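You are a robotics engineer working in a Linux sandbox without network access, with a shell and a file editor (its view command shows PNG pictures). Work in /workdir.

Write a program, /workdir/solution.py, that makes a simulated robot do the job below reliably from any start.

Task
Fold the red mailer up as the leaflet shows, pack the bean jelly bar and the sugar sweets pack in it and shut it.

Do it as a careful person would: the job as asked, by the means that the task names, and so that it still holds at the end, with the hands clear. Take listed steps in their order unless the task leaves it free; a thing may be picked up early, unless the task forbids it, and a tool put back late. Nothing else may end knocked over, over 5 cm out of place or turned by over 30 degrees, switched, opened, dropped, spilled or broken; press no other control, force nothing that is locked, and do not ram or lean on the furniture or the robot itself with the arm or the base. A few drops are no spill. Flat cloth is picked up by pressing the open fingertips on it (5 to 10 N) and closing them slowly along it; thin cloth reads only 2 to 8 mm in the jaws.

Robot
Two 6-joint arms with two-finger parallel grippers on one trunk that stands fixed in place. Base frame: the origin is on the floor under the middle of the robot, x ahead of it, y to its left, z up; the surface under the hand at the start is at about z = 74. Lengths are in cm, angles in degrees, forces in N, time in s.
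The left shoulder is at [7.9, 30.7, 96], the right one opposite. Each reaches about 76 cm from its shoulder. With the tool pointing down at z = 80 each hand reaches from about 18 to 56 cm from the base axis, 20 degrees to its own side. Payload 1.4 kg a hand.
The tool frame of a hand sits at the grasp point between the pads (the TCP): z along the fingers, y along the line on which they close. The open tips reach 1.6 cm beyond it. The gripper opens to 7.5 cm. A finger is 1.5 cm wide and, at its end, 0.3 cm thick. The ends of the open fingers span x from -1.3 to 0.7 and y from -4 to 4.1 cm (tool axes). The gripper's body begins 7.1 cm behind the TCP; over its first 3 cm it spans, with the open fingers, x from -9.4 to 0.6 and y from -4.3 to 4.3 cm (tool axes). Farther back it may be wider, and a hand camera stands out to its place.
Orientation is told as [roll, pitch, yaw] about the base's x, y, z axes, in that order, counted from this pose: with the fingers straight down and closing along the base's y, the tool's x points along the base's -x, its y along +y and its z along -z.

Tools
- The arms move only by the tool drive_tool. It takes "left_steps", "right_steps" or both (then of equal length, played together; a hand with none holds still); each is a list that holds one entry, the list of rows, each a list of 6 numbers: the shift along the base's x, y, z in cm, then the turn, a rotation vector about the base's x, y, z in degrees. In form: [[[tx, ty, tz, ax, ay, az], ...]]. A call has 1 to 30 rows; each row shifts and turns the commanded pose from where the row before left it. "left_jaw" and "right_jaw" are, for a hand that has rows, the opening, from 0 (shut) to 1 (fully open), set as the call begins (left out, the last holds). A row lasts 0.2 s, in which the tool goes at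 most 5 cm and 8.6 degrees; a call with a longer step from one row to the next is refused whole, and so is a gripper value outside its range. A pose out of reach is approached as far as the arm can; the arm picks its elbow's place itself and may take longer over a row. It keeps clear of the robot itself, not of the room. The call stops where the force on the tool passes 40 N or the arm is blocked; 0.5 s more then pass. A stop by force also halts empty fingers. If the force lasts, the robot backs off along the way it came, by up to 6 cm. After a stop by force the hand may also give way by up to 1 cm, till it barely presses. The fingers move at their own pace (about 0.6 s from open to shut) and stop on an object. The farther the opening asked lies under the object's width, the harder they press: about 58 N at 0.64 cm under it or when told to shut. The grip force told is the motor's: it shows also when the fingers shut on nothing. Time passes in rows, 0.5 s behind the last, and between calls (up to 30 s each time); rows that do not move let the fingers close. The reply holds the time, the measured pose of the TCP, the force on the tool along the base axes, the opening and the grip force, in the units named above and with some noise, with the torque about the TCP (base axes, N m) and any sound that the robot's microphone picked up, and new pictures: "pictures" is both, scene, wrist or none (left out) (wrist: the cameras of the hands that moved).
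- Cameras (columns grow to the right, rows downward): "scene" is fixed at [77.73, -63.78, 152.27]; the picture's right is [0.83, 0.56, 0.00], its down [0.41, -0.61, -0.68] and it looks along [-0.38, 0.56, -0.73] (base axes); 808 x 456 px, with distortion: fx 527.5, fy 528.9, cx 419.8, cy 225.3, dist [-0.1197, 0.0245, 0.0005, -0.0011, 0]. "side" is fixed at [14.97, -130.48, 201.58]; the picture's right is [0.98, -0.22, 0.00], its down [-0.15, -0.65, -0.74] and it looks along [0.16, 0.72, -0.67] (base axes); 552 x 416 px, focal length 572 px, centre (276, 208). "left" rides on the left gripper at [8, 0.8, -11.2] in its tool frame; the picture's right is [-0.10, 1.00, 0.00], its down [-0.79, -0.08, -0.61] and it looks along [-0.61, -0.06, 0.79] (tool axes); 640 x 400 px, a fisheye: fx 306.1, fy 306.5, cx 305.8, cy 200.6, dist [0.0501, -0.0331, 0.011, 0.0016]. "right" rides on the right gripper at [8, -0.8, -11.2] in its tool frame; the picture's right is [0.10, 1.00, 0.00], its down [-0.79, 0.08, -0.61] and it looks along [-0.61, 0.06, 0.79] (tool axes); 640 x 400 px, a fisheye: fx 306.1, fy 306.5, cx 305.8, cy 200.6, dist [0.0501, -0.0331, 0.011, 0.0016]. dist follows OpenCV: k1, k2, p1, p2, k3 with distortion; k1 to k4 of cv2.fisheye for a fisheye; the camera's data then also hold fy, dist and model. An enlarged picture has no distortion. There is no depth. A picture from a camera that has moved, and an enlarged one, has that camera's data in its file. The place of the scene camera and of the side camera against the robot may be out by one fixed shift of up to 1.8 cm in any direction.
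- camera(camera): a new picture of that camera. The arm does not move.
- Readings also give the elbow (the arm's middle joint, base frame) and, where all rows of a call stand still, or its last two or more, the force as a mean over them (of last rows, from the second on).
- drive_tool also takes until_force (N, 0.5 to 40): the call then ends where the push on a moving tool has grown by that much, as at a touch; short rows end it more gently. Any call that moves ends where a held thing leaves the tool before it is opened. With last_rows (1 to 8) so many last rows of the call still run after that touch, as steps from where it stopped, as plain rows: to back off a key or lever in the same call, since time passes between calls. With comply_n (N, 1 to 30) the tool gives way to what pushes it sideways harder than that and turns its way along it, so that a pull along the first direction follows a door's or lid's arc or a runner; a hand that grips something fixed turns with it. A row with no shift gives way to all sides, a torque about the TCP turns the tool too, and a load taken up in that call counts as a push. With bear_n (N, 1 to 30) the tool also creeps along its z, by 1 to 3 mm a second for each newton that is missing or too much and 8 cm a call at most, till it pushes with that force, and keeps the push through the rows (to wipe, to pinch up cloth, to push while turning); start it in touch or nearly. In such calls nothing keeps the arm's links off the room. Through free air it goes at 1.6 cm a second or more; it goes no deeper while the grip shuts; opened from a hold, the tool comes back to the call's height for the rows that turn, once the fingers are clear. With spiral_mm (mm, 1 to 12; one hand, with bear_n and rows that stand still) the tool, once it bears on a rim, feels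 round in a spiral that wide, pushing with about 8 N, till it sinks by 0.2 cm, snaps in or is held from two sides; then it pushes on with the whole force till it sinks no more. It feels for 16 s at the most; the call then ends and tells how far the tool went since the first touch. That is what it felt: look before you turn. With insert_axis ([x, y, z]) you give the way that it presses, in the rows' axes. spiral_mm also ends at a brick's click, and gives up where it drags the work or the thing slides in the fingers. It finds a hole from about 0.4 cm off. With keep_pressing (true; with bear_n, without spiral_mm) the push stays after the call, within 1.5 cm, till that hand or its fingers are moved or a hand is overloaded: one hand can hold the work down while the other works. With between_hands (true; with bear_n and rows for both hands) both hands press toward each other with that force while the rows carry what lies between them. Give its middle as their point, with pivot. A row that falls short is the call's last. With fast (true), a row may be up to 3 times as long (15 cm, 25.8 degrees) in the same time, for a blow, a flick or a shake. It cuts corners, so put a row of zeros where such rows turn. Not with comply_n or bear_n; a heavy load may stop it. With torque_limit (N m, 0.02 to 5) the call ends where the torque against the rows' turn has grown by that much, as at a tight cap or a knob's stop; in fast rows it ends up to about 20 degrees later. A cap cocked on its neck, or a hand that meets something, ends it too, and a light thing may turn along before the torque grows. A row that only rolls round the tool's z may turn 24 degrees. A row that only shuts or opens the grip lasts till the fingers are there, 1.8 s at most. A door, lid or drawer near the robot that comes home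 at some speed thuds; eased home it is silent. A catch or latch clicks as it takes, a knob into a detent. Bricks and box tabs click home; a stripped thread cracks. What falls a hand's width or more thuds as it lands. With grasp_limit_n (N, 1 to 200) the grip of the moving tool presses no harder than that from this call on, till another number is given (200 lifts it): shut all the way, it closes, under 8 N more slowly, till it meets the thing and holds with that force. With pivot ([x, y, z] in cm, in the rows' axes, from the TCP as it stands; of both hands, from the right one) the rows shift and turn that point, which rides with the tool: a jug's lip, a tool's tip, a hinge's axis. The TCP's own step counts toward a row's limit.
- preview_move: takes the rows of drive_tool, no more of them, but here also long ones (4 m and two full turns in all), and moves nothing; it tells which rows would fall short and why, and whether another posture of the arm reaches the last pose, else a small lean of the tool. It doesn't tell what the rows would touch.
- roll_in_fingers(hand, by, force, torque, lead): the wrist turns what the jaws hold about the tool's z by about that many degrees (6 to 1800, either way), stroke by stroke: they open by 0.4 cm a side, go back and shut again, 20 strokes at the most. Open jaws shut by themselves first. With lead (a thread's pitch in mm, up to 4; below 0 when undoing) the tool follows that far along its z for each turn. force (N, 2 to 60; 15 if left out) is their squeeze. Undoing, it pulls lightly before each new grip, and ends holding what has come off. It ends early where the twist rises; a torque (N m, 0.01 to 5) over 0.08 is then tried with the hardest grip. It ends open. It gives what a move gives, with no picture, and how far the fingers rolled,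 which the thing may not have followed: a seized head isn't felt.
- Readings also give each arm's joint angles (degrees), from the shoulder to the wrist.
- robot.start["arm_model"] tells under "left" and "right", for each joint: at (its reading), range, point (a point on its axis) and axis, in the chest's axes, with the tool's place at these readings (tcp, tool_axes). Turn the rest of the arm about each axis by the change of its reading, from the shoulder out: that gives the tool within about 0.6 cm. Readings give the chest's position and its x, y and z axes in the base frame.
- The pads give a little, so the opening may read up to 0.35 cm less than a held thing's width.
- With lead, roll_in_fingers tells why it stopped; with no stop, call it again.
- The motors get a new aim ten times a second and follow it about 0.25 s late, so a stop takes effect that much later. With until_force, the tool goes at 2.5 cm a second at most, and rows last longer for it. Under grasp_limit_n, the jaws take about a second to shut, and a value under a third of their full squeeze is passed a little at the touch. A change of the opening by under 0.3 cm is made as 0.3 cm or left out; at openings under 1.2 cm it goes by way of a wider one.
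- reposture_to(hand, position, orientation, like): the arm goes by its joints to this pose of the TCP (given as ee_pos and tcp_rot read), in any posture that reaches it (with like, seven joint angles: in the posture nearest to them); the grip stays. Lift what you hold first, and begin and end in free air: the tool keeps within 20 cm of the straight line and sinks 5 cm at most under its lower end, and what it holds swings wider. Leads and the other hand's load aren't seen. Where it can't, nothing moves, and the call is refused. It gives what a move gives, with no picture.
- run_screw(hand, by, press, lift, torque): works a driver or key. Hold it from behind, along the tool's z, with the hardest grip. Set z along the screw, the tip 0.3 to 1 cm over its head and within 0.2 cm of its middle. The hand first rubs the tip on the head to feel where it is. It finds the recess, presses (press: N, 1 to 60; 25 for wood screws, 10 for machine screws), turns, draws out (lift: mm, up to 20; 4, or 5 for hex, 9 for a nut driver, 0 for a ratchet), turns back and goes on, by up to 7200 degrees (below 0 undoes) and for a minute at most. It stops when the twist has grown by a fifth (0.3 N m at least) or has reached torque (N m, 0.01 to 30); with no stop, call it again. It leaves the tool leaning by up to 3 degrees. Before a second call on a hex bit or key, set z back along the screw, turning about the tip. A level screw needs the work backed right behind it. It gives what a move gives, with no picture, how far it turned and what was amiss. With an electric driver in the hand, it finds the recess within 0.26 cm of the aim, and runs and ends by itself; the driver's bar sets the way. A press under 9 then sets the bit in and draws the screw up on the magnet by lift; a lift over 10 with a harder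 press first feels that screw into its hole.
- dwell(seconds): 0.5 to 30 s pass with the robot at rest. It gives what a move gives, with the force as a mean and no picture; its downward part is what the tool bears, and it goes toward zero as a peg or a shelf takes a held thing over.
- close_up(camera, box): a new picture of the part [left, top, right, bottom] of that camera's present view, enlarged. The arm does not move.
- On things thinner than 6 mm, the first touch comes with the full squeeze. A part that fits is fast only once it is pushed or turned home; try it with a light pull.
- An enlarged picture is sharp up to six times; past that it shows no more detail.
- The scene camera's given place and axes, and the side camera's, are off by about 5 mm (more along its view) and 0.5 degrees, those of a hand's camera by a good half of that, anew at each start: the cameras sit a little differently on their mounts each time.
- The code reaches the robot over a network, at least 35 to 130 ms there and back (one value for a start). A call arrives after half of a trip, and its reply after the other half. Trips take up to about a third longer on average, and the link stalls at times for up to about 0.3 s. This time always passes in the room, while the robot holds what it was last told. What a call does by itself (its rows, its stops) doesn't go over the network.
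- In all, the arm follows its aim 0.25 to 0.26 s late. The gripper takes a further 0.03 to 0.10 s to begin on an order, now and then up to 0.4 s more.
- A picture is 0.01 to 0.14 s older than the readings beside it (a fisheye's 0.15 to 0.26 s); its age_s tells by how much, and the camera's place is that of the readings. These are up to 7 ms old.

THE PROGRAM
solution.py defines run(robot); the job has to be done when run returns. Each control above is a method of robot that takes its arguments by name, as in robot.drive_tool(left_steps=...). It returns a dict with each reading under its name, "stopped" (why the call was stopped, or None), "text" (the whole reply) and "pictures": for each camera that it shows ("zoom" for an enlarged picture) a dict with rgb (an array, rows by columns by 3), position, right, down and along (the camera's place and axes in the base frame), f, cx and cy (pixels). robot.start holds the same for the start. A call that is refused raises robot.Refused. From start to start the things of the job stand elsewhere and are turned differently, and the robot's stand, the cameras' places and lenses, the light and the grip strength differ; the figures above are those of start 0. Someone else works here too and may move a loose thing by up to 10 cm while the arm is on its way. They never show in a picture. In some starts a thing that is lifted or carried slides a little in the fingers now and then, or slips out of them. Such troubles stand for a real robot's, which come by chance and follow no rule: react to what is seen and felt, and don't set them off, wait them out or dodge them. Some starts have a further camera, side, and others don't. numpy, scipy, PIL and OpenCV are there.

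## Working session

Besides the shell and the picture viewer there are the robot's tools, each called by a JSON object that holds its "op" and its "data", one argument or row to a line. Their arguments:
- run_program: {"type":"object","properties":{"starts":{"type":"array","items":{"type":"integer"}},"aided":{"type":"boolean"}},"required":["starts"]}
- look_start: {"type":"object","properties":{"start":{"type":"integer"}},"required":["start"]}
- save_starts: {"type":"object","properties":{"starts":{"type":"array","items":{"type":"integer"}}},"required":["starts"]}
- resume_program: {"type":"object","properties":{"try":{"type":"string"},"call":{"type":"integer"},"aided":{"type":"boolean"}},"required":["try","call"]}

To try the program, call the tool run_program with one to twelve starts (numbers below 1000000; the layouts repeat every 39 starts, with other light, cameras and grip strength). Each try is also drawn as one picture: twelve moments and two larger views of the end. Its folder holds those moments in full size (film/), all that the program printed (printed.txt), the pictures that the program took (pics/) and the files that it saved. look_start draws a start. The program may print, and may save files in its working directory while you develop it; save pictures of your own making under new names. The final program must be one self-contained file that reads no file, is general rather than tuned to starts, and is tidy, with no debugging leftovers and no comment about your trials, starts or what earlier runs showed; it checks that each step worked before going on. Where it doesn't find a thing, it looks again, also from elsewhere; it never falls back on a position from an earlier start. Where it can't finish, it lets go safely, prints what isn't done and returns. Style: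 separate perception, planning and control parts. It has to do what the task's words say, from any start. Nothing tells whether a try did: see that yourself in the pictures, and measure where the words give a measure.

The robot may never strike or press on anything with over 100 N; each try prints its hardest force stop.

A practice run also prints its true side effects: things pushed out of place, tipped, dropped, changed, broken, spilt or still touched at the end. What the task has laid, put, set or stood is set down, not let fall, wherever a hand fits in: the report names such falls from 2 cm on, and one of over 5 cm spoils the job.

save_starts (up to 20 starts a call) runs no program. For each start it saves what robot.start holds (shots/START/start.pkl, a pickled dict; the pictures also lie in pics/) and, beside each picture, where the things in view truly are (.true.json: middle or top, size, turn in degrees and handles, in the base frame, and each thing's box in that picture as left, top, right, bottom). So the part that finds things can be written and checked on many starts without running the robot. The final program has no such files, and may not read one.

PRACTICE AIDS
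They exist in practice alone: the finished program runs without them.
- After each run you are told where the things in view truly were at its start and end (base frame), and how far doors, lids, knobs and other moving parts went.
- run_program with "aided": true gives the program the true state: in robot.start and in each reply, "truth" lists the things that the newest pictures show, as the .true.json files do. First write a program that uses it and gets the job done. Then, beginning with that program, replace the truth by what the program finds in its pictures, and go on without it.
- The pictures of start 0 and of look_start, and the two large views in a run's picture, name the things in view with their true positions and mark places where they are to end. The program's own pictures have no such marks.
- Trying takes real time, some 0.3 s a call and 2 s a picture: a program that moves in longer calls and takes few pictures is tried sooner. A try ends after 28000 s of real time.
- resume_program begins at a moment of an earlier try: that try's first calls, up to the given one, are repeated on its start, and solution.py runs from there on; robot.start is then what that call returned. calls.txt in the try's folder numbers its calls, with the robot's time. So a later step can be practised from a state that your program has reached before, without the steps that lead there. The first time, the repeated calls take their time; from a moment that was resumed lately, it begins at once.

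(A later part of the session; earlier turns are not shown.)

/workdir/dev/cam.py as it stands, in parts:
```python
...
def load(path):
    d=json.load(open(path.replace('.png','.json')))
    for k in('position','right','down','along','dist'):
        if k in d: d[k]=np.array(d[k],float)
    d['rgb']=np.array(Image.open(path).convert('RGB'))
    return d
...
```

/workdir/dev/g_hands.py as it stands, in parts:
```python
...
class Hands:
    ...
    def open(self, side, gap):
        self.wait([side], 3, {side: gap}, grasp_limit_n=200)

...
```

```bash
cd /workdir/dev; sed -n 330,660p i_job.py
```

```text
                     lambda: self.angle("floor") < 5.0 and self.angle("front") > 65.0 and self.angle("back") > 35.0)

    # -- ears
    def hold_floor(self, side):
        self.recentre()
        self.press(side, hold_on_floor)

    def straighten(self, side, wall):
        """Push a wall upright, where it then all but stays."""
        short, top = {"front": (12.0, 91.0), "back": (5.0, 86.0)}[wall]

        def goal(angle, load=0.0):
            return WALL_PUSH[wall].goal(self.pose, side, self.estimate.angles, angle, load)

        self.come_to(side, 0.0, lambda: goal(self.angle(wall) - short).from_behind(5.0))
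        route = map(goal, np.linspace(self.angle(wall), top, 4), (0.2, 0.5, 0.7, 0.8))
        self.hands.move({side: list(route)}, 1.2, hold=2)
        self.hands.move({side: goal(70.0).from_behind(5.0)[::-1]}, 1.5)
        self.expect(side, 5.0, **{wall: top - 5.0})

    def fold_ear(self, side, wall):
        self.hold_floor(OTHER[side])
        if wall == "back" and self.angle("back") < 68.0:
            self.straighten(side, "back")
        self.expect(side, 7.0, **{wall: self.angle(wall) - 5.0})
        self.fold(side, EAR_PUSH[wall], 148.0, 6.0, 18.0)

    def fold_ears(self):
        for side in SIDES:
            for wall in ("front", "back"):
                self.persist(f"fold the {side} {wall} ear in", lambda _: self.fold_ear(side, wall),
                             lambda: self.angle(wall + "_earR", side) > 60.0)

    # -- side walls
    def edge_height(self, side):
        return apply(own_frames(side, self.estimate.angles)["innerR"], (INNER_END, 0.0, 0.0))[2]

    def lift_side(self, side, count):
        """Curl the side flap's edge up, get a finger under it and bend its outer wall up."""
        hands = self.hands
        self.hold_floor(OTHER[side])
        if self.edge_height(side) < 0.95:
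            squeeze = 7.0 + 0.7 * count
            self.come_to(side, side_flap(self.pose, side).gap,
                         lambda: [side_flap(self.pose, side).catch(squeeze, 13.0)[0].raised(z) for z in (9.0, 0.7)])
            flap = side_flap(self.pose, side)
            catch, curl = flap.catch(squeeze, 13.0), curling_route(self.pose, side)
            for route, step in ((catch[:1], 0.5), (catch[1:], 0.5), (flap.lift(squeeze, 13.0, 22.0), 0.6),
                                (curl[:2], 0.6), (curl[2:], 1.0)):
                hands.move({side: route}, step, hold=1)
            self.expect(side, 7.0, rimR=13.0)
            hands.move({side: under_side(self.pose, side, 26.0, 2.0)}, 1.5, {side: OPENING})
        self.come_to(side, OPENING, lambda: [under_side(self.pose, side, x, z) for x, z in ((26.0, 2.0), (25.3, 0.7))])
        if self.edge_height(side) < 0.95:
            return
        pose = self.pose
        hands.move({side: [under_side(pose, side, 23.5, 0.7), under_side(pose, side, 19.2, 0.7, (-2.0, 0.0, 0.0))]},
                   0.8, hold=1)
        hands.move({side: [raise_side(pose, side, a, 1.0) for a in (10.0, 25.0, 40.0, 55.0, 72.0)]}, 0.8, hold=2)
        down = [raise_side(pose, side, a, load) for a, load in ((60.0, 0.5), (45.0, 0.2), (22.0, 0.0))]
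        hands.move({side: down + [down[-1].drawn_back(9.0)]}, 1.5, hold=1)
        self.expect(side, 8.0, outerR=34.0, rimR=17.0)
        self.eyes.look(side, **{named(side, "outerR"): 0.0})

    def clamp_ears(self, side):
        """Pinch the ends of two ears together and press them on the floor: that keeps both walls upright."""
        if not self.begin_hold(side, hold_at_ears, gap=3.5, shift=(0.0, -4.7, 7.6)):
            return
        self.come_to(side, 3.5, lambda: hold_at_ears(self.pose, side, 0.7).raised(0.6).from_behind(8.0))
        goal = hold_at_ears(self.pose, side, 0.2)
        self.hands.move({side: [goal.raised(0.5), goal.giving(-3.0 * EZ)]}, 0.5, hold=1)
        to_go = np.clip(min(87.5 - self.angle("back"), 91.0 - self.angle("front")), 2.0, 10.0)
        self.hands.move({side: goal.raised(6.15 * np.radians(to_go) - self.hands.miss(side, goal)[2])}, 0.5, hold=1)
        self.hands.settle(side)
        self.hands.grip(side, 40)
        if not 0.08 < self.hands.gap(side) < 0.8:
            raise Mishap("the ears are not in the fingers")
        self.hands.move({side: [goal, goal.giving(-20.0 * EZ)]}, 0.5, hold=2)
        self.expect(side, 3.0, front=85.0, back=86.0, front_earR=86.0, back_earR=86.0)

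    def hold_side_wall(self, side):
        if self.begin_hold(side, straddle, gap=3.0, shift=(0.0, -3.5, 7.0)):
            self.come_to(side, 3.0, lambda: [*straddle(self.pose, side, 8.0).from_behind(3.0),
                                             straddle(self.pose, side, 2.5)])
            self.hands.grip(side, 58)
            self.hands.move({side: straddle(self.pose, side, 2.5, down=20.0)}, 0.6, hold=1)

    def side_folds(self, side):
        return [self.angle(name, side) for name in ("outerR", "rimR", "innerR")]

    def side_stands(self, side):
        outer, rim, inner = self.side_folds(side)
        return outer > 82.0 and rim + inner > 155.0

    def roll_side(self, side):
        """Stand the side up, roll its inner wall over the ears and press it down till its tabs click."""
        hands, other = self.hands, OTHER[side]
        if self.side_stands(other):
            self.hold_side_wall(other)
        else:
            for wall, least in (("front", 81.0), ("back", 79.0)):
                if self.angle(wall) < least:
                    self.hold_floor(other)
                    self.straighten(side, wall)
            self.clamp_ears(other)

        def near():
            outer, rim, inner = self.side_folds(side)
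            return roll_over(self.pose, side, outer - 7.0, rim, inner, 4.3, 45.0).from_behind(4.0)

        self.come_to(side, OPENING, near)
        pose, route, clicks = self.pose, rolling_route(self.pose, side, *self.side_folds(side)), hands.clicks
        self.expect(side, 20.0, outerR=52.0, rimR=55.0, innerR=35.0)
        hands.move({side: route[:4]}, 0.8, hold=1)
        hands.move({side: route[4:]}, 0.8, hold=1)
        for rim, inner, gap in ((85.0, 15.0, 5.5), (90.0, 25.0, 3.6)):
            goal = roll_over(pose, side, 90.0, rim, inner, 2.6, 0.0, (-0.5, 0.0, -5.0), gap)
            hands.move({side: goal}, 0.55, {side: gap}, hold=1)
        for z, down in ((3.5, 4.0), (1.5, 2.0), (0.55, 0.0)):
            hands.move({side: straddle(pose, side, z, 3.3, down)}, 0.6, {side: 3.3}, hold=1)
        hands.move({side: straddle(pose, side, 0.55, 2.0)}, 0.3, {side: 0.0}, hold=2, grasp_limit_n=35)
        hands.move({side: straddle(pose, side, 0.55)}, 0.5, hold=1)
        if not 0.55 < hands.gap(side) < 1.5:
            raise Mishap("the wall is not doubled")
        self.seat_tabs(side, clicks)

    def seat_tabs(self, side, clicks):
        hands, pose = self.hands, self.pose
        for squeeze in (16, 20, 24):
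            if hands.clicks == clicks:
                hands.open(side, 1.8)
                hands.move({side: straddle(pose, side, 3.5)}, hold=1)
                hands.grip(side, squeeze)
                hands.move({side: straddle(pose, side, 2.5, down=27.0)}, 0.5, hold=2)
                hands.ease(side)
        hands.open(side, 2.2)
        hands.move({side: [straddle(pose, side, 3.0), straddle(pose, side, 7.8)]}, 1.5)
        if hands.clicks > clicks:
            hands.move({side: straddle(pose, side, 7.4, 1.5)}, jaws={side: 0.0}, hold=4)
            hands.settle(side)
            hands.move({side: straddle(pose, side, 6.55, 1.5, 14.0)}, 0.5, hold=2)
            hands.move({side: straddle(pose, side, 6.55, 1.5)})
        hands.move({side: straddle(pose, side, 8.0).from_behind(6.0)[::-1]}, 1.5, hold=1)
        self.expect(side, 2.5, outerR=89.6, rimR=91.0, innerR=88.0, front_earR=89.6, back_earR=89.6, front=88.0, back=88.0)
        sprung = {"outerR": 52.0, "rimR": 60.0, "innerR": 45.0}
        self.eyes.look(side, **{named(side, name): angle for name, angle in sprung.items()})

    def fold_sides(self):
        for side in ("right", "left"):
            self.persist(f"raise the {side} side", lambda count: self.lift_side(side, count),
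                         lambda: self.angle("outerR", side) > 22.0, 4)
            self.persist(f"lock the {side} side", lambda _: self.roll_side(side), lambda: self.side_stands(side))
            self.expect(side, 0.3, outerR=89.6, rimR=91.0, innerR=88.0, front_earR=89.6, back_earR=89.6)
            self.eyes.locked |= {named(side, name + "R") for name in ("outer", "rim", "inner", "front_ear", "back_ear")}
        self.expect("right", 0.5, front=89.3, back=89.3)
        self.eyes.locked |= {"front", "back"}
        self.free_hands()

    # -- packing
    def packed(self, item):
        corners = apply(inverse(self.pose), item.outline(self.eyes.places[item]))
        return bool(np.all(np.abs(corners[:, :2]) < (HALF_WIDTH, HALF_DEPTH + 0.8)))

    def lay_in(self, item):
        self.recentre()
        self.locate(item)
        if self.packed(item):
            return
        if not self.handy(item):
            self.set_aside(item)
        side, lean = self.take(item, 0.5)
        self.hands.carry(side, packing_route(self.pose, side, item, lean)[0])
        self.eyes.look(side)
        self.check_held(side, item)
        route, bed = packing_route(self.pose, side, item, lean), bed_in_tray(self.pose, item)
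        self.hands.move({side: route[:3]}, 2.5)
        self.hands.move({side: route[3]}, 1.2, hold=1)
        self.set_down(side, item, item_grip(bed, side, lean), item.size[1] + 0.7)
        self.hands.move({side: route[2]}, 1.2, hold=1)
        self.eyes.places[item] = flat_pose(*bed[:2, 3], TABLE + CARD, heading(bed[:3, 0]))
        self.eyes.find(item, (side, *self.eyes.fixed), bed[:2, 3], 3.0, TABLE + CARD)
        self.park(side)

    def pack(self):
        for item in (BAR, PACK):
            self.persist("lay the " + item.name + " in", lambda _: self.lay_in(item), lambda: self.packed(item), 4)

    # -- wings and tuck flap
    def hold_tuck(self, side, down):
        if self.begin_hold(side, tuck_grip, gap=3.5):
            self.grip_card(side, lambda: tuck_grip(self.pose, side, self.estimate.angles))
            goal = tuck_grip(self.pose, side, self.estimate.angles).giving(-down * EZ, point=GRASP)
            self.hands.move({side: goal}, 0.6, hold=1)

    def fold_wing(self, side, count):
        self.recentre()
        self.hold_tuck(OTHER[side], 16.0 if side == "right" else 12.0)
        self.fold(side, WING_PUSH, 166.0, 3.5, 13.0, 10 + 30 * count)

    def bend_tuck(self, _):
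        """Turn the mailer by its tuck flap to where both hands reach it well, and bend the flap."""
        side, hands = "right", self.hands
        self.park("left")
        self.hold_tuck(side, 12.0)
        angles, lid = self.estimate.angles, self.angle("lid")
        hands.move({side: [tuck_grip(blend(self.pose, SHUTTING_POSE, s), side, angles, tuck=max(8.0 * s, angles["tuck"]))
                           for s in (0.0, 0.25, 0.5, 0.75, 1.0)]}, 1.2, hold=1)
        self.estimate.expect_at(SHUTTING_POSE, 1.2, 3.0)
        hands.move({side: [tuck_grip(SHUTTING_POSE, side, angles, strain(a, 0.0), tuck=a,
                                     lid=lid + (14.0 - lid) * strain(a, 0.0)) for a in np.linspace(8.0, 66.0, 7)]},
                   1.2, hold=3)
        hands.move({side: [tuck_grip(SHUTTING_POSE, side, angles, strain(a, 35.0), lid=11.0, tuck=a)
                           for a in (55.0, 45.0, 35.0)]}, 1.2, hold=1)
        self.expect(side, 7.0, lid=10.0, tuck=30.0)
        self.release()
        self.eyes.look(*SIDES)

    def bend_lid_flaps(self):
        for side in ("right", "left"):
            self.persist(f"bend the {side} wing", lambda count: self.fold_wing(side, count),
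                         lambda: self.angle("wingR", side) > 80.0)
        self.persist("bend the tuck flap", self.bend_tuck, lambda: self.angle("tuck") > 19.0)

    # -- shutting
    def lower_lid(self, _):
        """Draw the lid down once, so that its wings enter and it stays half shut."""
        side, hands = "right", self.hands

        def goal(lid, more, load):
            return on_tuck_face(self.pose, side, self.estimate.angles, lid, self.angle("tuck") + more, load)

        self.free_hands()
        self.come_to(side, 0.0, lambda: goal(self.angle("lid"), -14.0, 0.0).from_behind(4.0))
        start = self.angle("lid")
        for lid, more, load in ((start + 3.0, 8.0, 0.3), (25.0, 18.0, 0.9), (45.0, 18.0, 1.0), (62.0, 15.0, 1.0),
                                (80.0, 12.0, 1.0)):
            hands.move({side: goal(max(lid, start), more, load)}, hold=2)
        back = [goal(65.0, 8.0, 0.6), goal(50.0, 2.0, 0.1), goal(40.0, -14.0, 0.0)]
        hands.move({side: back + [back[-1].drawn_back(5.0)]}, 1.2)
        self.expect(side, 9.0, lid=42.0)
        self.expect(side, 5.0, tuck=self.angle("tuck"), wingL=92.0, wingR=92.0)
        self.park(side)
        self.eyes.look(*SIDES)

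    def back_up(self, side):
        if self.begin_hold(side, hold_behind, shift=(5.0, 4.0, 6.0)):
            def plan():
                goal, behind = hold_behind(self.pose, side).raised(0.7), self.pose[:3, 1]
                return [goal.shifted(1.5 * behind).drawn_back(7.0), goal.shifted(0.6 * behind)]

            self.come_to(side, 0.0, plan)
            goal = hold_behind(self.pose, side)
            self.hands.move({side: [goal.raised(0.4), goal.giving(-3.0 * EZ), goal.giving(-16.0 * EZ)]}, 0.7, hold=1)

    def crease_tuck(self, _):
        """Bend the tuck flap past square, with the other hand as a stop behind the mailer."""
        side = "right"

        def goal(lower, tuck, load):
            return on_tuck_edge(self.pose, side, self.estimate.angles, self.angle("lid") - lower, tuck, load)

        def near():
            start, out = goal(0.0, self.angle("tuck"), 0.0), -self.pose[:3, 1]
            return [start.shifted(2.0 * out + 3.0 * EZ), start.shifted(1.5 * out)]

        self.back_up("left")
        self.come_to(side, 0.0, near)
        rest = self.angle("tuck")
        self.hands.move({side: goal(0.0, rest, 0.0)}, 0.8)
        self.hands.steer(side, [goal(lower, a, strain(a, rest)) for lower, a in (
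            (2.0, 50.0), (4.0, 65.0), (5.0, 80.0), (5.0, 95.0), (4.0, 106.0), (4.0, 106.0))], 4.0)
        route = [goal(4.0, a, strain(a, 58.0)) for a in (90.0, 75.0, 58.0)]
        self.hands.move({side: route + [route[-1].shifted(EZ - 3.0 * self.pose[:3, 1])]}, 1.2, hold=1)
        self.expect(side, 7.0, lid=self.angle("lid"), tuck=58.0)
        self.eyes.look(side)

    def tuck_in(self, _):
        """Hold the tuck flap in while the lid comes down, so that it enters behind the front wall; press home."""
        side, hands = "right", self.hands

        def pinch(lid, tuck):
            return pinch_tuck(self.pose, side, self.estimate.angles, lid, tuck, strain(tuck, self.angle("tuck")))

        if self.angle("lid") < 66.0:
            self.back_up("left")
            self.come_to(side, PINCH, lambda: pinch(self.angle("lid"), self.angle("tuck") - 14.0).from_behind(3.0))
            lid, tuck = self.angle("lid"), self.angle("tuck")
            hands.steer(side, [pinch(max(a, lid), max(b, tuck)) for a, b in (
                (lid + 3.0, tuck + 3.0), (50.0, 75.0), (55.0, 92.0), (58.0, 107.0), (58.0, 107.0), (64.0, 107.0),
                (70.0, 104.0))], 4.0)
            upper = apply(inverse(self.estimate.frames(lid=70.0)["lid"]) @ hands.pose(side), TIP - EY * PINCH / 2)
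            y = float(np.clip(upper[1], TUCK_Y - 4.2, TUCK_Y - 2.5))
        else:
            y = TUCK_Y - 3.0
            self.come_to(side, PINCH, lambda: on_lid(self.pose, side, self.estimate.angles, self.angle("lid") - 5.0,
                                                     y, 0.0).from_behind(3.0))
        hands.steer(side, [on_lid(self.pose, side, self.estimate.angles, lid, y, down) for lid, down in (
            (74.0, 7.0), (79.0, 7.0), (84.0, 8.0), (90.0, 8.0), (91.0, 11.0))], 4.0)
        self.hands.move({side: hands.ease(side).drawn_back(8.0)})
        self.expect(side, 5.0, lid=90.0, tuck=89.0, wingL=90.0, wingR=90.0)
        self.free_hands()
        self.eyes.look(*SIDES, lid=52.0, tuck=62.0)

    def shut(self):
        self.persist("bring the lid down", self.lower_lid, lambda: self.angle("lid") > 32.0)
        self.persist("crease the tuck flap", self.crease_tuck, lambda: self.angle("tuck") > 47.0)
        self.persist("tuck the lid in", self.tuck_in, lambda: self.angle("lid") > 86.0, 4)


def run(robot):
    job = Job(robot)
    steps = [("find the mailer", job.survey), ("make room for it", job.clear_table),
             ("fold the front and back walls up", job.fold_walls), ("fold the ears in", job.fold_ears),
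             ("fold the side walls", job.fold_sides), ("pack the sweets", job.pack),
             ("bend the wings and the tuck flap", job.bend_lid_flaps), ("shut the lid", job.shut)]
    for number, (_, step) in enumerate(steps):
        try:
            step()
        except (GiveUp, Mishap, robot.Refused) as trouble:
            print(f"Stopped ({trouble}). Not done: " + ", ".join(what for what, _ in steps[number:]) + ".")
            job.back_off()
            return
    print("The mailer is folded, packed and shut.")
```

```bash
cd /workdir/dev; cat t_dev.py; cat ../tmp/dry.py; cat lib.py mk.sh mont.py
```

```text
# dev-only helpers
import pickle, os
LOG = open('log.txt', 'a')
def log(*a):
    def f(x):
        if isinstance(x, np.ndarray): return np.round(x, 2).tolist()
        if isinstance(x, (float, np.floating)): return round(float(x), 2)
        if isinstance(x, dict): return ' '.join(f'{k}={f(v)}' for k, v in x.items())
        if isinstance(x, (list, tuple)): return [f(v) for v in x]
        return x
    print(*[f(x) for x in a], file=LOG, flush=True)
TRUE_NAMES = {'inner wall': 'inner', 'front ear': 'front_ear', 'back ear': 'back_ear', 'wall top': 'rim', 'outer wall': 'outer', 'front wall': 'front', 'back wall': 'back', 'lid': 'lid', 'lid wing': 'wing', 'tuck flap': 'tuck'}
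def short(n):
    w = n.split()[2:]; tag = {'left': 'L', 'right': 'R'}.get(w[0], '')
    return TRUE_NAMES[' '.join(w[1:] if tag else w)] + tag
class Spy:
    """wraps the robot: counts calls, notes truth and stops"""
    def __init__(self, robot):
        self.r = robot; self.start = robot.start; self.Refused = robot.Refused; self.n = 0; self.T = {}; self.fresh = {}; self.note(robot.start); self.last = robot.start; self.meta = []
    def note(self, r):
        for t in r.get('truth', []) or []:
            if r.get('pictures') or t['name'] not in self.T: self.T[t['name']] = t; self.fresh[t['name']] = self.n
    def __getattr__(self, name):
        def call(**kw):
            r = getattr(self.r, name)(**kw); self.n += 1; self.note(r)
            if 'left_ee_pos' in r: self.last = r
            for line in r.get('text', '').split('\n'):
                if line.strip() and not line.startswith(('t:', 'left_', 'right_', 'chest', 'truth', 'stops so far')) and name not in ('camera', 'close_up', 'preview_move') and 'joints allow' not in line: log(f'  [{self.n}]', line[:220])
            for k, p in (r.get('pictures') or {}).items():
                self.meta.append(dict(n=self.n, key=k, camera=kw.get('camera', k), data={a: b for a, b in p.items() if a != 'rgb'}, reply={a: b for a, b in self.last.items() if a not in ('pictures', 'text', 'truth')}, truth=dict(self.T), fresh=dict(self.fresh)))
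                pickle.dump(self.meta, open('meta.pkl', 'wb'))
            return r
        return call
def true_angles(T):
    return {short(n): t['now'] for n, t in T.items() if 'now' in t and n.startswith('red mailer')}
PIVOT_Y = {'back_ear': 9.86, 'front_ear': -9.86, 'wing': 19.35}
def true_pose(T, fresh=None, angles=None):
    F = panel_frames(np.eye(4), angles or true_angles(T)); A, B = [], []; newest = max(fresh.values()) if fresh else 0
    for n, t in T.items():
        if 'now' in t and (not fresh or fresh[n] == newest) and short(n)[:5] in ('front', 'back', 'outer'):
            p = PANELS[short(n)]; c = p.point + EY * PIVOT_Y.get(p.name[:-1], 0)
            for d in (-5, 5): A.append(apply(F[p.name], c + d * p.axis)); B.append(vec(*t['pivot']) + d * vec(*t['axis']))
    if len(A) < 4: m = T['red mailer']; return flat_pose(*m['centre'][:2], 74.0, m['yaw'])
    A, B = np.array(A), np.array(B); R = Rotation.align_vectors(B - B.mean(0), A - A.mean(0))[0].as_matrix()
    P = frame(R, B.mean(0) - R @ A.mean(0))
    return flat_pose(P[0, 3], P[1, 3], 74.0, heading(R[:, 0])) if R[2, 2] > cosd(1.5) else P
def describe(P): return [P[0, 3], P[1, 3], P[2, 3], heading(P[:3, 0]) + 90, np.degrees(np.arccos(min(1, P[2, 2])))]

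def facing(yaw=0, lean=0, lean_dir=0):
    return rotvec(-lean * vec(-sind(lean_dir), cosd(lean_dir), 0)) @ rotvec(EZ * yaw) @ TOOL_DOWN

class Dev:
    def __init__(self, robot, saved=None):
        self.robot = Spy(robot); self.est = Estimate(); self.hands = Hands(self.robot, self.est)
        if saved:
            S = pickle.load(open(saved, 'rb')); self.est.__dict__.update(S['est']); self.hands.__dict__.update(S['hands'])
            self.robot.T, self.robot.fresh, self.robot.n = S['T'], S['fresh'], S['n']; self.fixed = {c: Picture(p) for c, p in S['pics'].items()}; self.pics = S['pics']
            return
        self.est.pose = true_pose(self.robot.T); self.est.loosen(.05, .5)
        self.pics = {c: p for c, p in robot.start['pictures'].items() if c in ('scene', 'side')}
        self.fixed = {c: Picture(p) for c, p in self.pics.items()}
        self.est.fit([View(c, robot.start['pictures'][c], robot.start) for c in self.fixed])
    def save(self, tag):
        self.hands.wait(SIDES, 1)
        pickle.dump(dict(est=self.est.__dict__, hands={k: v for k, v in self.hands.__dict__.items() if k not in ('robot', 'estimate', 'reply')}, T=self.robot.T, fresh=self.robot.fresh, n=self.robot.n, pics=self.pics), open(tag + '.pkl', 'wb'))
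        log('SAVED', tag, 'call', self.robot.n)
    def view(self, c):
        return View(c, self.robot.camera(camera=c)['pictures'][c], self.hands.reply)
    def zoom(self, local, size, cam='scene'):
        pic = self.fixed[cam]; centre = apply(self.est.pose, local)
        u = pic.project(centre); w = size * pic.focal[0] / np.linalg.norm(pic.pose[:3, 3] - centre); h = w * pic.height / pic.width
        b = [max(0, u[0] - w / 2), max(0, u[1] - h / 2), min(pic.width, u[0] + w / 2), min(pic.height, u[1] + h / 2)]
        return View(cam, self.robot.close_up(camera=cam, box=[int(v) for v in b])['pictures']['zoom'], self.hands.reply)
    def rep(self, tag, cam=None, local=(0, 2, 7), size=62):
        self.zoom(local, size, cam or self.cam)
        if getattr(self.robot.r, 'fake', 0) is True: return
        R = self.robot; first = R.n
        for more in ('side', 'left', 'right', None):
            new = {n: t for n, t in R.T.items() if R.fresh[n] >= first}
            stale = [k for k in self.watch if k not in true_angles(new)]
            if not stale or not more: break
            if more in self.fixed or more in SIDES: R.camera(camera=more)
        self.est.angles.update(true_angles(new))
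        if sum(short(n)[:5] in ('front', 'back', 'outer') for n, t in new.items() if 'now' in t) > 1 or 'red mailer' in new: self.est.pose = true_pose(new, None, self.est.angles)
        if stale: tag += f' (unseen {stale})'
        log(f'[{R.n}] {tag}:', np.round(describe(self.est.pose), 1), {k: v for k, v in self.est.angles.items() if abs(v - getattr(self, 'told', {}).get(k, 0)) > 1.4})
        self.told = {k: v if abs(v - getattr(self, 'told', {}).get(k, 0)) > 1.4 else getattr(self, 'told', {}).get(k, 0) for k, v in self.est.angles.items()}
    cam = 'scene'; watch = ('front', 'back')
    def where(self, side, point=TIP, M=None):
        M = self.est.pose if M is None else M
        return apply(inverse(M), apply(self.hands.pose(side), point)), self.hands.pushing(side, point) @ M[:3, :3]
    def park(self, *sides):
        for s in sides: self.hands.travel(s, parked(s))
    def calibrate(self):
        self.park(*SIDES)
        for s in SIDES:
            m = MIRROR[s]
            for p, yaw, lean, ld in (((28, 14, 90), -30, 0, 0), ((35, 8, 87), -100, 20, -90), ((42, 10, 88), -75, 35, -10), ((38, 2, 86), 20, 30, -60), ((30, 5, 85), 30, 10, 60), ((30, 20, 86), -40, 25, -120)):
                G = frame(facing(yaw * m, lean, ld * m), vec(p[0], p[1] * m, p[2]))
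                self.hands.move({s: Goal(G)}, step=4, by_joints=True, hold=2)
                self.est.fit([self.view(s)])
            self.park(s)
    def approach(self, side, goal, gap, way=None):
        """come in from above and outside, and stop just short of a goal"""
        way = way or [goal.shifted([0, 0, 9]), goal.shifted([0, 0, .7])]
        self.hands.travel(side, way[0], gap)
        self.hands.move({side: way[1:]}, step=2, hold=1); self.hands.settle(side)
    def press(self, side, goal, force=22):
        self.approach(side, goal, 0.0, [goal.drawn_back(4).shifted(.7 * EZ), goal.shifted(.7 * EZ)])
        self.hands.move({side: [goal, goal.giving(-force * EZ)]}, step=.8, hold=1)
    def leave(self, side, *shifts):
        g = Goal(self.hands.aim(side)); route = [g, g.shifted(.7 * EZ)]
        for s in shifts or (-4 * g.pose[:3, 2],): route.append(route[-1].shifted(s))
        self.hands.move({side: route}, step=2); self.park(side)
    def drag(self, target):
        h = self.hands
        for _ in range(4):
            P = self.est.pose; turn = wrap(heading(target[:3, 0]) - heading(P[:3, 0])); shift = target[:3, 3] - P[:3, 3]
            if abs(turn) < 5 and np.linalg.norm(shift) < 1.5: return
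            turn = np.clip(turn + np.clip(2 * turn, -7, 7), -60, 60)
            def spots(u): return {s: P[:3, 3] + u * shift + 11.3 * MIRROR[s] * (rotvec(EZ * turn * (u - .5)) @ EY) + CARD * EZ for s in SIDES}
            def goals(u, down, pull):
                return {s: Stage(flat_pose(*spots(u)[s], -90), s).goal(NOTHING, (-.3, .1, -1), (.8, -.6, 0)).giving(pull * unit(spots(u + .01)[s] - spots(u)[s]) - down * EZ) for s in SIDES}
            G = goals(0, 0, 0)
            h.move({s: G[s].shifted([0, 0, 8]) for s in SIDES}, step=4, by_joints=True, jaws=dict.fromkeys(SIDES, 0.0))
            h.move({s: G[s].shifted([0, 0, .7]) for s in SIDES}, step=2, hold=1); h.settle(*SIDES)
            legs = [G, goals(0, 5, 0)] + [goals(u, 5, 2.4) for u in np.linspace(0, 1, 7)]
            h.move({s: [g[s] for g in legs] for s in SIDES}, step=1.2, hold=2)
            if 0: log('  lag', [(apply(h.aim(s), TIP) - apply(h.pose(s), TIP)) for s in SIDES], [h.pushing(s) for s in SIDES])
            h.move({s: [Goal(h.pose(s), -5 * EZ), Goal(h.pose(s)), Goal(h.pose(s)).shifted([0, 0, 8])] for s in SIDES}, step=2)
            self.est.pose = flat_pose(*(P[:3, 3] + shift), heading(P[:3, 0]) + turn); self.rep('dragged')
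    def fold(self, push, s, top, wait=3, steps=(), spare=3):
        h, est = self.hands, self.est; M = est.pose; name = seen_from(s, {push.hinge: 0}).popitem()[0]; A = dict(est.angles); rest = A[name]
        G = push.goal(M, s, A, rest - 15); self.watch = (name,)
        self.approach(s, G, 0.0, [G.drawn_back(6), G])
        a0 = rest; e = 0
        for t in (*steps, top):
            route = [push.goal(M, s, A, a, .02 + .8 * strain(a, rest)) for a in np.linspace(a0, t, 2 + int((t - a0) / 18))]
            e = h.push(s, route + route[-1:], spare, e)
            if e is None: log('STOP'); e = 0
            est.angles[name] = a0 = t; self.rep(f'{name} at {t}'); log('    ', self.where(s, BALL, M), e)
        end = max(set_after(top), rest + 8)
        h.move({s: [push.goal(M, s, A, a, .6 * strain(a, end)) for a in np.linspace(top, end - 20, 7)[1:]]}, step=1.5, hold=1); est.angles[name] = end
        h.move({s: Goal(h.aim(s)).drawn_back(6)}, step=2); self.rep(f'{name} free')
# dry run of solution.py against a fake robot that follows its commands (catches crashes, shows the clearances)
import sys,os,pickle,glob,json,gc
os.chdir('/workdir/tmp'); open('log.txt','w').close()
exec(compile(open('/workdir/solution.py').read(),'solution','exec'))
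class Fake:
    fake=True
    class Refused(Exception): pass
    def __init__(s,n):
        s.start=pickle.load(open(f'/workdir/shots/{n}/start.pkl','rb'));T={};s.n=0;s.est=None
        for f in glob.glob(f'/workdir/shots/{n}/pics/*.true.json'):
            for t in json.load(open(f))['things']: T[t['name']]=t
        s.start['truth']=list(T.values());s.P={x:read_pose(s.start,x) for x in SIDES};s.g={x:7.5 for x in SIDES};s.rows=0
    def reply(s,**k):
        r=dict(stopped=None,text='',t=0,**k);s.n+=1
        for x in SIDES:
            r[x+'_ee_pos']=s.P[x][:3,3];r[x+'_tcp_rot']=Rotation.from_matrix(s.P[x][:3,:3]@TOOL_DOWN.T).as_euler('xyz',degrees=True)
            r[x+'_joint angles']=np.insert(backward(x,s.P[x])[0],2,0);r[x+'_finger_gap']=s.g[x]
        return r
    def drive_tool(s,**k):
        H=sys._getframe(2).f_locals['self'];est=H.estimate;bad={}
        if s.n==0: s.P={x:s.P[x] for x in SIDES}
        n=max(len(k.get(x+'_steps',[[]])[0]) for x in SIDES);s.rows+=n
        for x in SIDES:
            if x+'_jaw' in k: s.g[x]=7.5*k[x+'_jaw']
        F=est.frames();free=not any(np.any(H.lead[x]) for x in SIDES if x+'_steps' in k)
        for i in range(n):
            B={}
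            for x in SIDES:
                if x+'_steps' in k:
                    row=k[x+'_steps'][0][i]
                    assert np.linalg.norm(row[:3])<5 and np.linalg.norm(row[3:])<8.6,row
                    s.P[x]=frame(rotvec(row[3:])@s.P[x][:3,:3],s.P[x][:3,3]+row[:3])
                B[x]=robot_balls(x,est.tool(x,backward(x,s.P[x])[0]) if x+'_steps' in k else H.aim(x),s.g[x])
                if x+'_steps' in k:
                    m={'slack':backward(x,s.P[x])[1]/4,'trunk':trunk_gap(B[x])}
                    if free: m['card']=card_gap(B[x][FINGERS.stop:],F,PANELS)
                    for a,v in m.items(): bad[x[0]+a]=min(v,bad.get(x[0]+a,9))
            bad['hands']=min(bad.get('hands',9),ball_gap(B['left'],B['right'])/2)
        bad={a:round(v,1) for a,v in bad.items() if v<1.2}
        if bad:
            f=sys._getframe(3);w=[]
            while f and f.f_code.co_name!='<module>': w.append(f'{f.f_code.co_name}:{f.f_lineno}');f=f.f_back
            print(s.n,bad,w[:4])
        for x in SIDES:
            if x+'_steps' in k and not np.any(H.lead[x]): pass
        r=s.reply()
        for x in SIDES:
            T=forward(x,H.rest[x])[0];r[x+'_ee_pos']=T[:3,3];r[x+'_tcp_rot']=Rotation.from_matrix(T[:3,:3]@TOOL_DOWN.T).as_euler('xyz',degrees=True)
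        return r
    def dwell(s,**k): return s.reply()
    def pic(s,c):
        p=dict(s.start['pictures'][c]);p['rgb']=p['rgb']*0
        if c in SIDES:
            C=s.P[c]@inverse(read_pose(s.start,c))@Picture(p).pose;p.update(right=C[:3,0],down=C[:3,1],along=C[:3,2],position=C[:3,3])
        return p
    def camera(s,camera): return s.reply(pictures={camera:s.pic(camera)})
    def close_up(s,camera,box): return s.reply(pictures={'zoom':s.pic(camera)})
_D=Dev.__init__
def _init(self,robot,saved=None):
    _D(self,robot,saved)
    if saved:
        for x in SIDES: robot.P[x]=self.hands.sent[x]
        self.hands.reply=robot.reply()
Dev.__init__=_init
if len(sys.argv)>2: exec(sys.argv[2])
fk=Fake(int(sys.argv[1]));run(fk);print('calls',fk.n,'rows',fk.rows)
import glob,json,pickle,sys,time
sys.path.insert(0,'/workdir/dev')
from PIL import Image
import os
for _f in ['a_base','b_kin','c_model','d_shape','e_track']: exec(compile(open(f'/workdir/dev/{_f}.py').read(),_f,'exec'))
np.set_printoptions(suppress=True,linewidth=200,precision=2)
def truth_of(s):
    T={}
    for f in glob.glob(f'/workdir/shots/{s}/pics/*.true.json'):
        for t in json.load(open(f))['things']: T[t['name']]=t
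    return T
def draw(view,est,scale=1.5,marks=True):
    im=cv2.resize(view.rgb,None,fx=scale,fy=scale,interpolation=cv2.INTER_CUBIC)
    e=Edges(view,est.eye(view),est.frames(),est.screening_balls(view));o=e.search(np.full(len(e.points),3.0))
    for u,d in zip(e.pixels,o):
        cv2.circle(im,tuple(np.round(((u+.5)*scale-.5)*16).astype(int)),20,(0,255,0) if abs(d)<1.3 else (0,120,255),-1,cv2.LINE_AA,4)
    return im
def sheet(ims,cols,w=None,name='/workdir/tmp/a.png'):
    w=w or ims[0].shape[1]; ims=[cv2.resize(i,(w,int(i.shape[0]*w/i.shape[1])),interpolation=cv2.INTER_AREA) for i in ims];h=max(i.shape[0] for i in ims)
    M=np.zeros((h*((len(ims)+cols-1)//cols),w*cols,3),np.uint8)
    for k,i in enumerate(ims): M[(k//cols)*h:(k//cols)*h+i.shape[0],(k%cols)*w:(k%cols+1)*w]=i
    Image.fromarray(M).save(name)
#!/bin/bash
cd /workdir/dev; cat a_base.py b_kin.py c_model.py d_shape.py e_track.py f_plan.py g_hands.py t_dev.py "$@" > ../solution.py; python3 -m py_compile ../solution.py
import sys,glob
from PIL import Image,ImageDraw
# mont.py run pattern cols width [from to]
R=sys.argv[1]
if R=='last': R=sorted(glob.glob('/workdir/runs/*'))[-1]
fs=sorted(glob.glob(f'{R}/{sys.argv[2]}'));c=int(sys.argv[3]);w=int(sys.argv[4])
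if len(sys.argv)>5: fs=fs[int(sys.argv[5]):int(sys.argv[6])]
ims=[Image.open(f).convert('RGB') for f in fs];h=max(int(i.height*w/i.width) for i in ims)
M=Image.new('RGB',(c*w,h*((len(ims)+c-1)//c)))
for k,(f,i) in enumerate(zip(fs,ims)):
    i=i.resize((w,int(i.height*w/i.width)),Image.LANCZOS);d=ImageDraw.Draw(i);n=f.split('/')[-1][:-4];d.rectangle((0,0,7*len(n)+4,13),fill='black');d.text((2,1),n,fill='yellow');M.paste(i,((k%c)*w,(k//c)*h))
M.save('/workdir/tmp/a.png')
```

```bash
cd /workdir; ls runs/069_start0 | head; ls runs/069_start0/pics | head -5; ls runs/069_start0/pics | tail -3; head -3 runs/069_start0/calls.txt | cut -c1-300; tail -2 runs/069_start0/calls.txt | cut -c1-300; du -sh runs; df -h . | tail -1; python3 - <<'E'
import json,glob
f=sorted(glob.glob('/workdir/shots/0/pics/*scene*.true.json'))[0]
for t in json.load(open(f))['things']: print({k:v for k,v in t.items() if k!='box'}) if 'red mailer' not in t['name'] or t['name']=='red mailer' or 'front wall' in t['name'] else None
E
```

```text
calls.txt
film
film.png
log.txt
meta.pkl
pics
pressed.pkl
printed.txt
solution.py
695_zoom.json
695_zoom.png
697_zoom.json
697_zoom.png
699_zoom.json
713_left.png
714_right.json
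714_right.png
1 2.0 s drive_tool
2 4.2 s drive_tool
3 4.2 s camera
642 1197.0 s camera
643 1197.1 s camera
1.1G	runs
/dev/vda        252G  2.7G   79G   4% /
{'name': 'red mailer', 'centre': [33.7, -12.4, 74.1], 'size': [21.6, 13.3, 0.3], 'yaw': -80.0, 'tilt': 0, 'foot_top_z': [74.0, 74.3]}
{'name': 'bean jelly bar', 'centre': [48.9, 19.3, 74.9], 'size': [14.0, 4.5, 1.9], 'yaw': 72.0, 'tilt': 0, 'foot_top_z': [74.0, 75.9]}
{'name': 'sugar sweets pack', 'centre': [55.3, -33.0, 74.9], 'size': [11.0, 5.2, 1.8], 'yaw': 94.0, 'tilt': 0, 'foot_top_z': [74.0, 75.8]}
{'name': 'red mailer front wall', 'centre': [24.0, -14.1, 74.1], 'moves': 'turns', 'axis': [-0.17, 0.98, 0.0], 'pivot': [27.1, -13.6, 74.1], 'now': 0.0, 'shut_open': [90.0, 0.0]}
```

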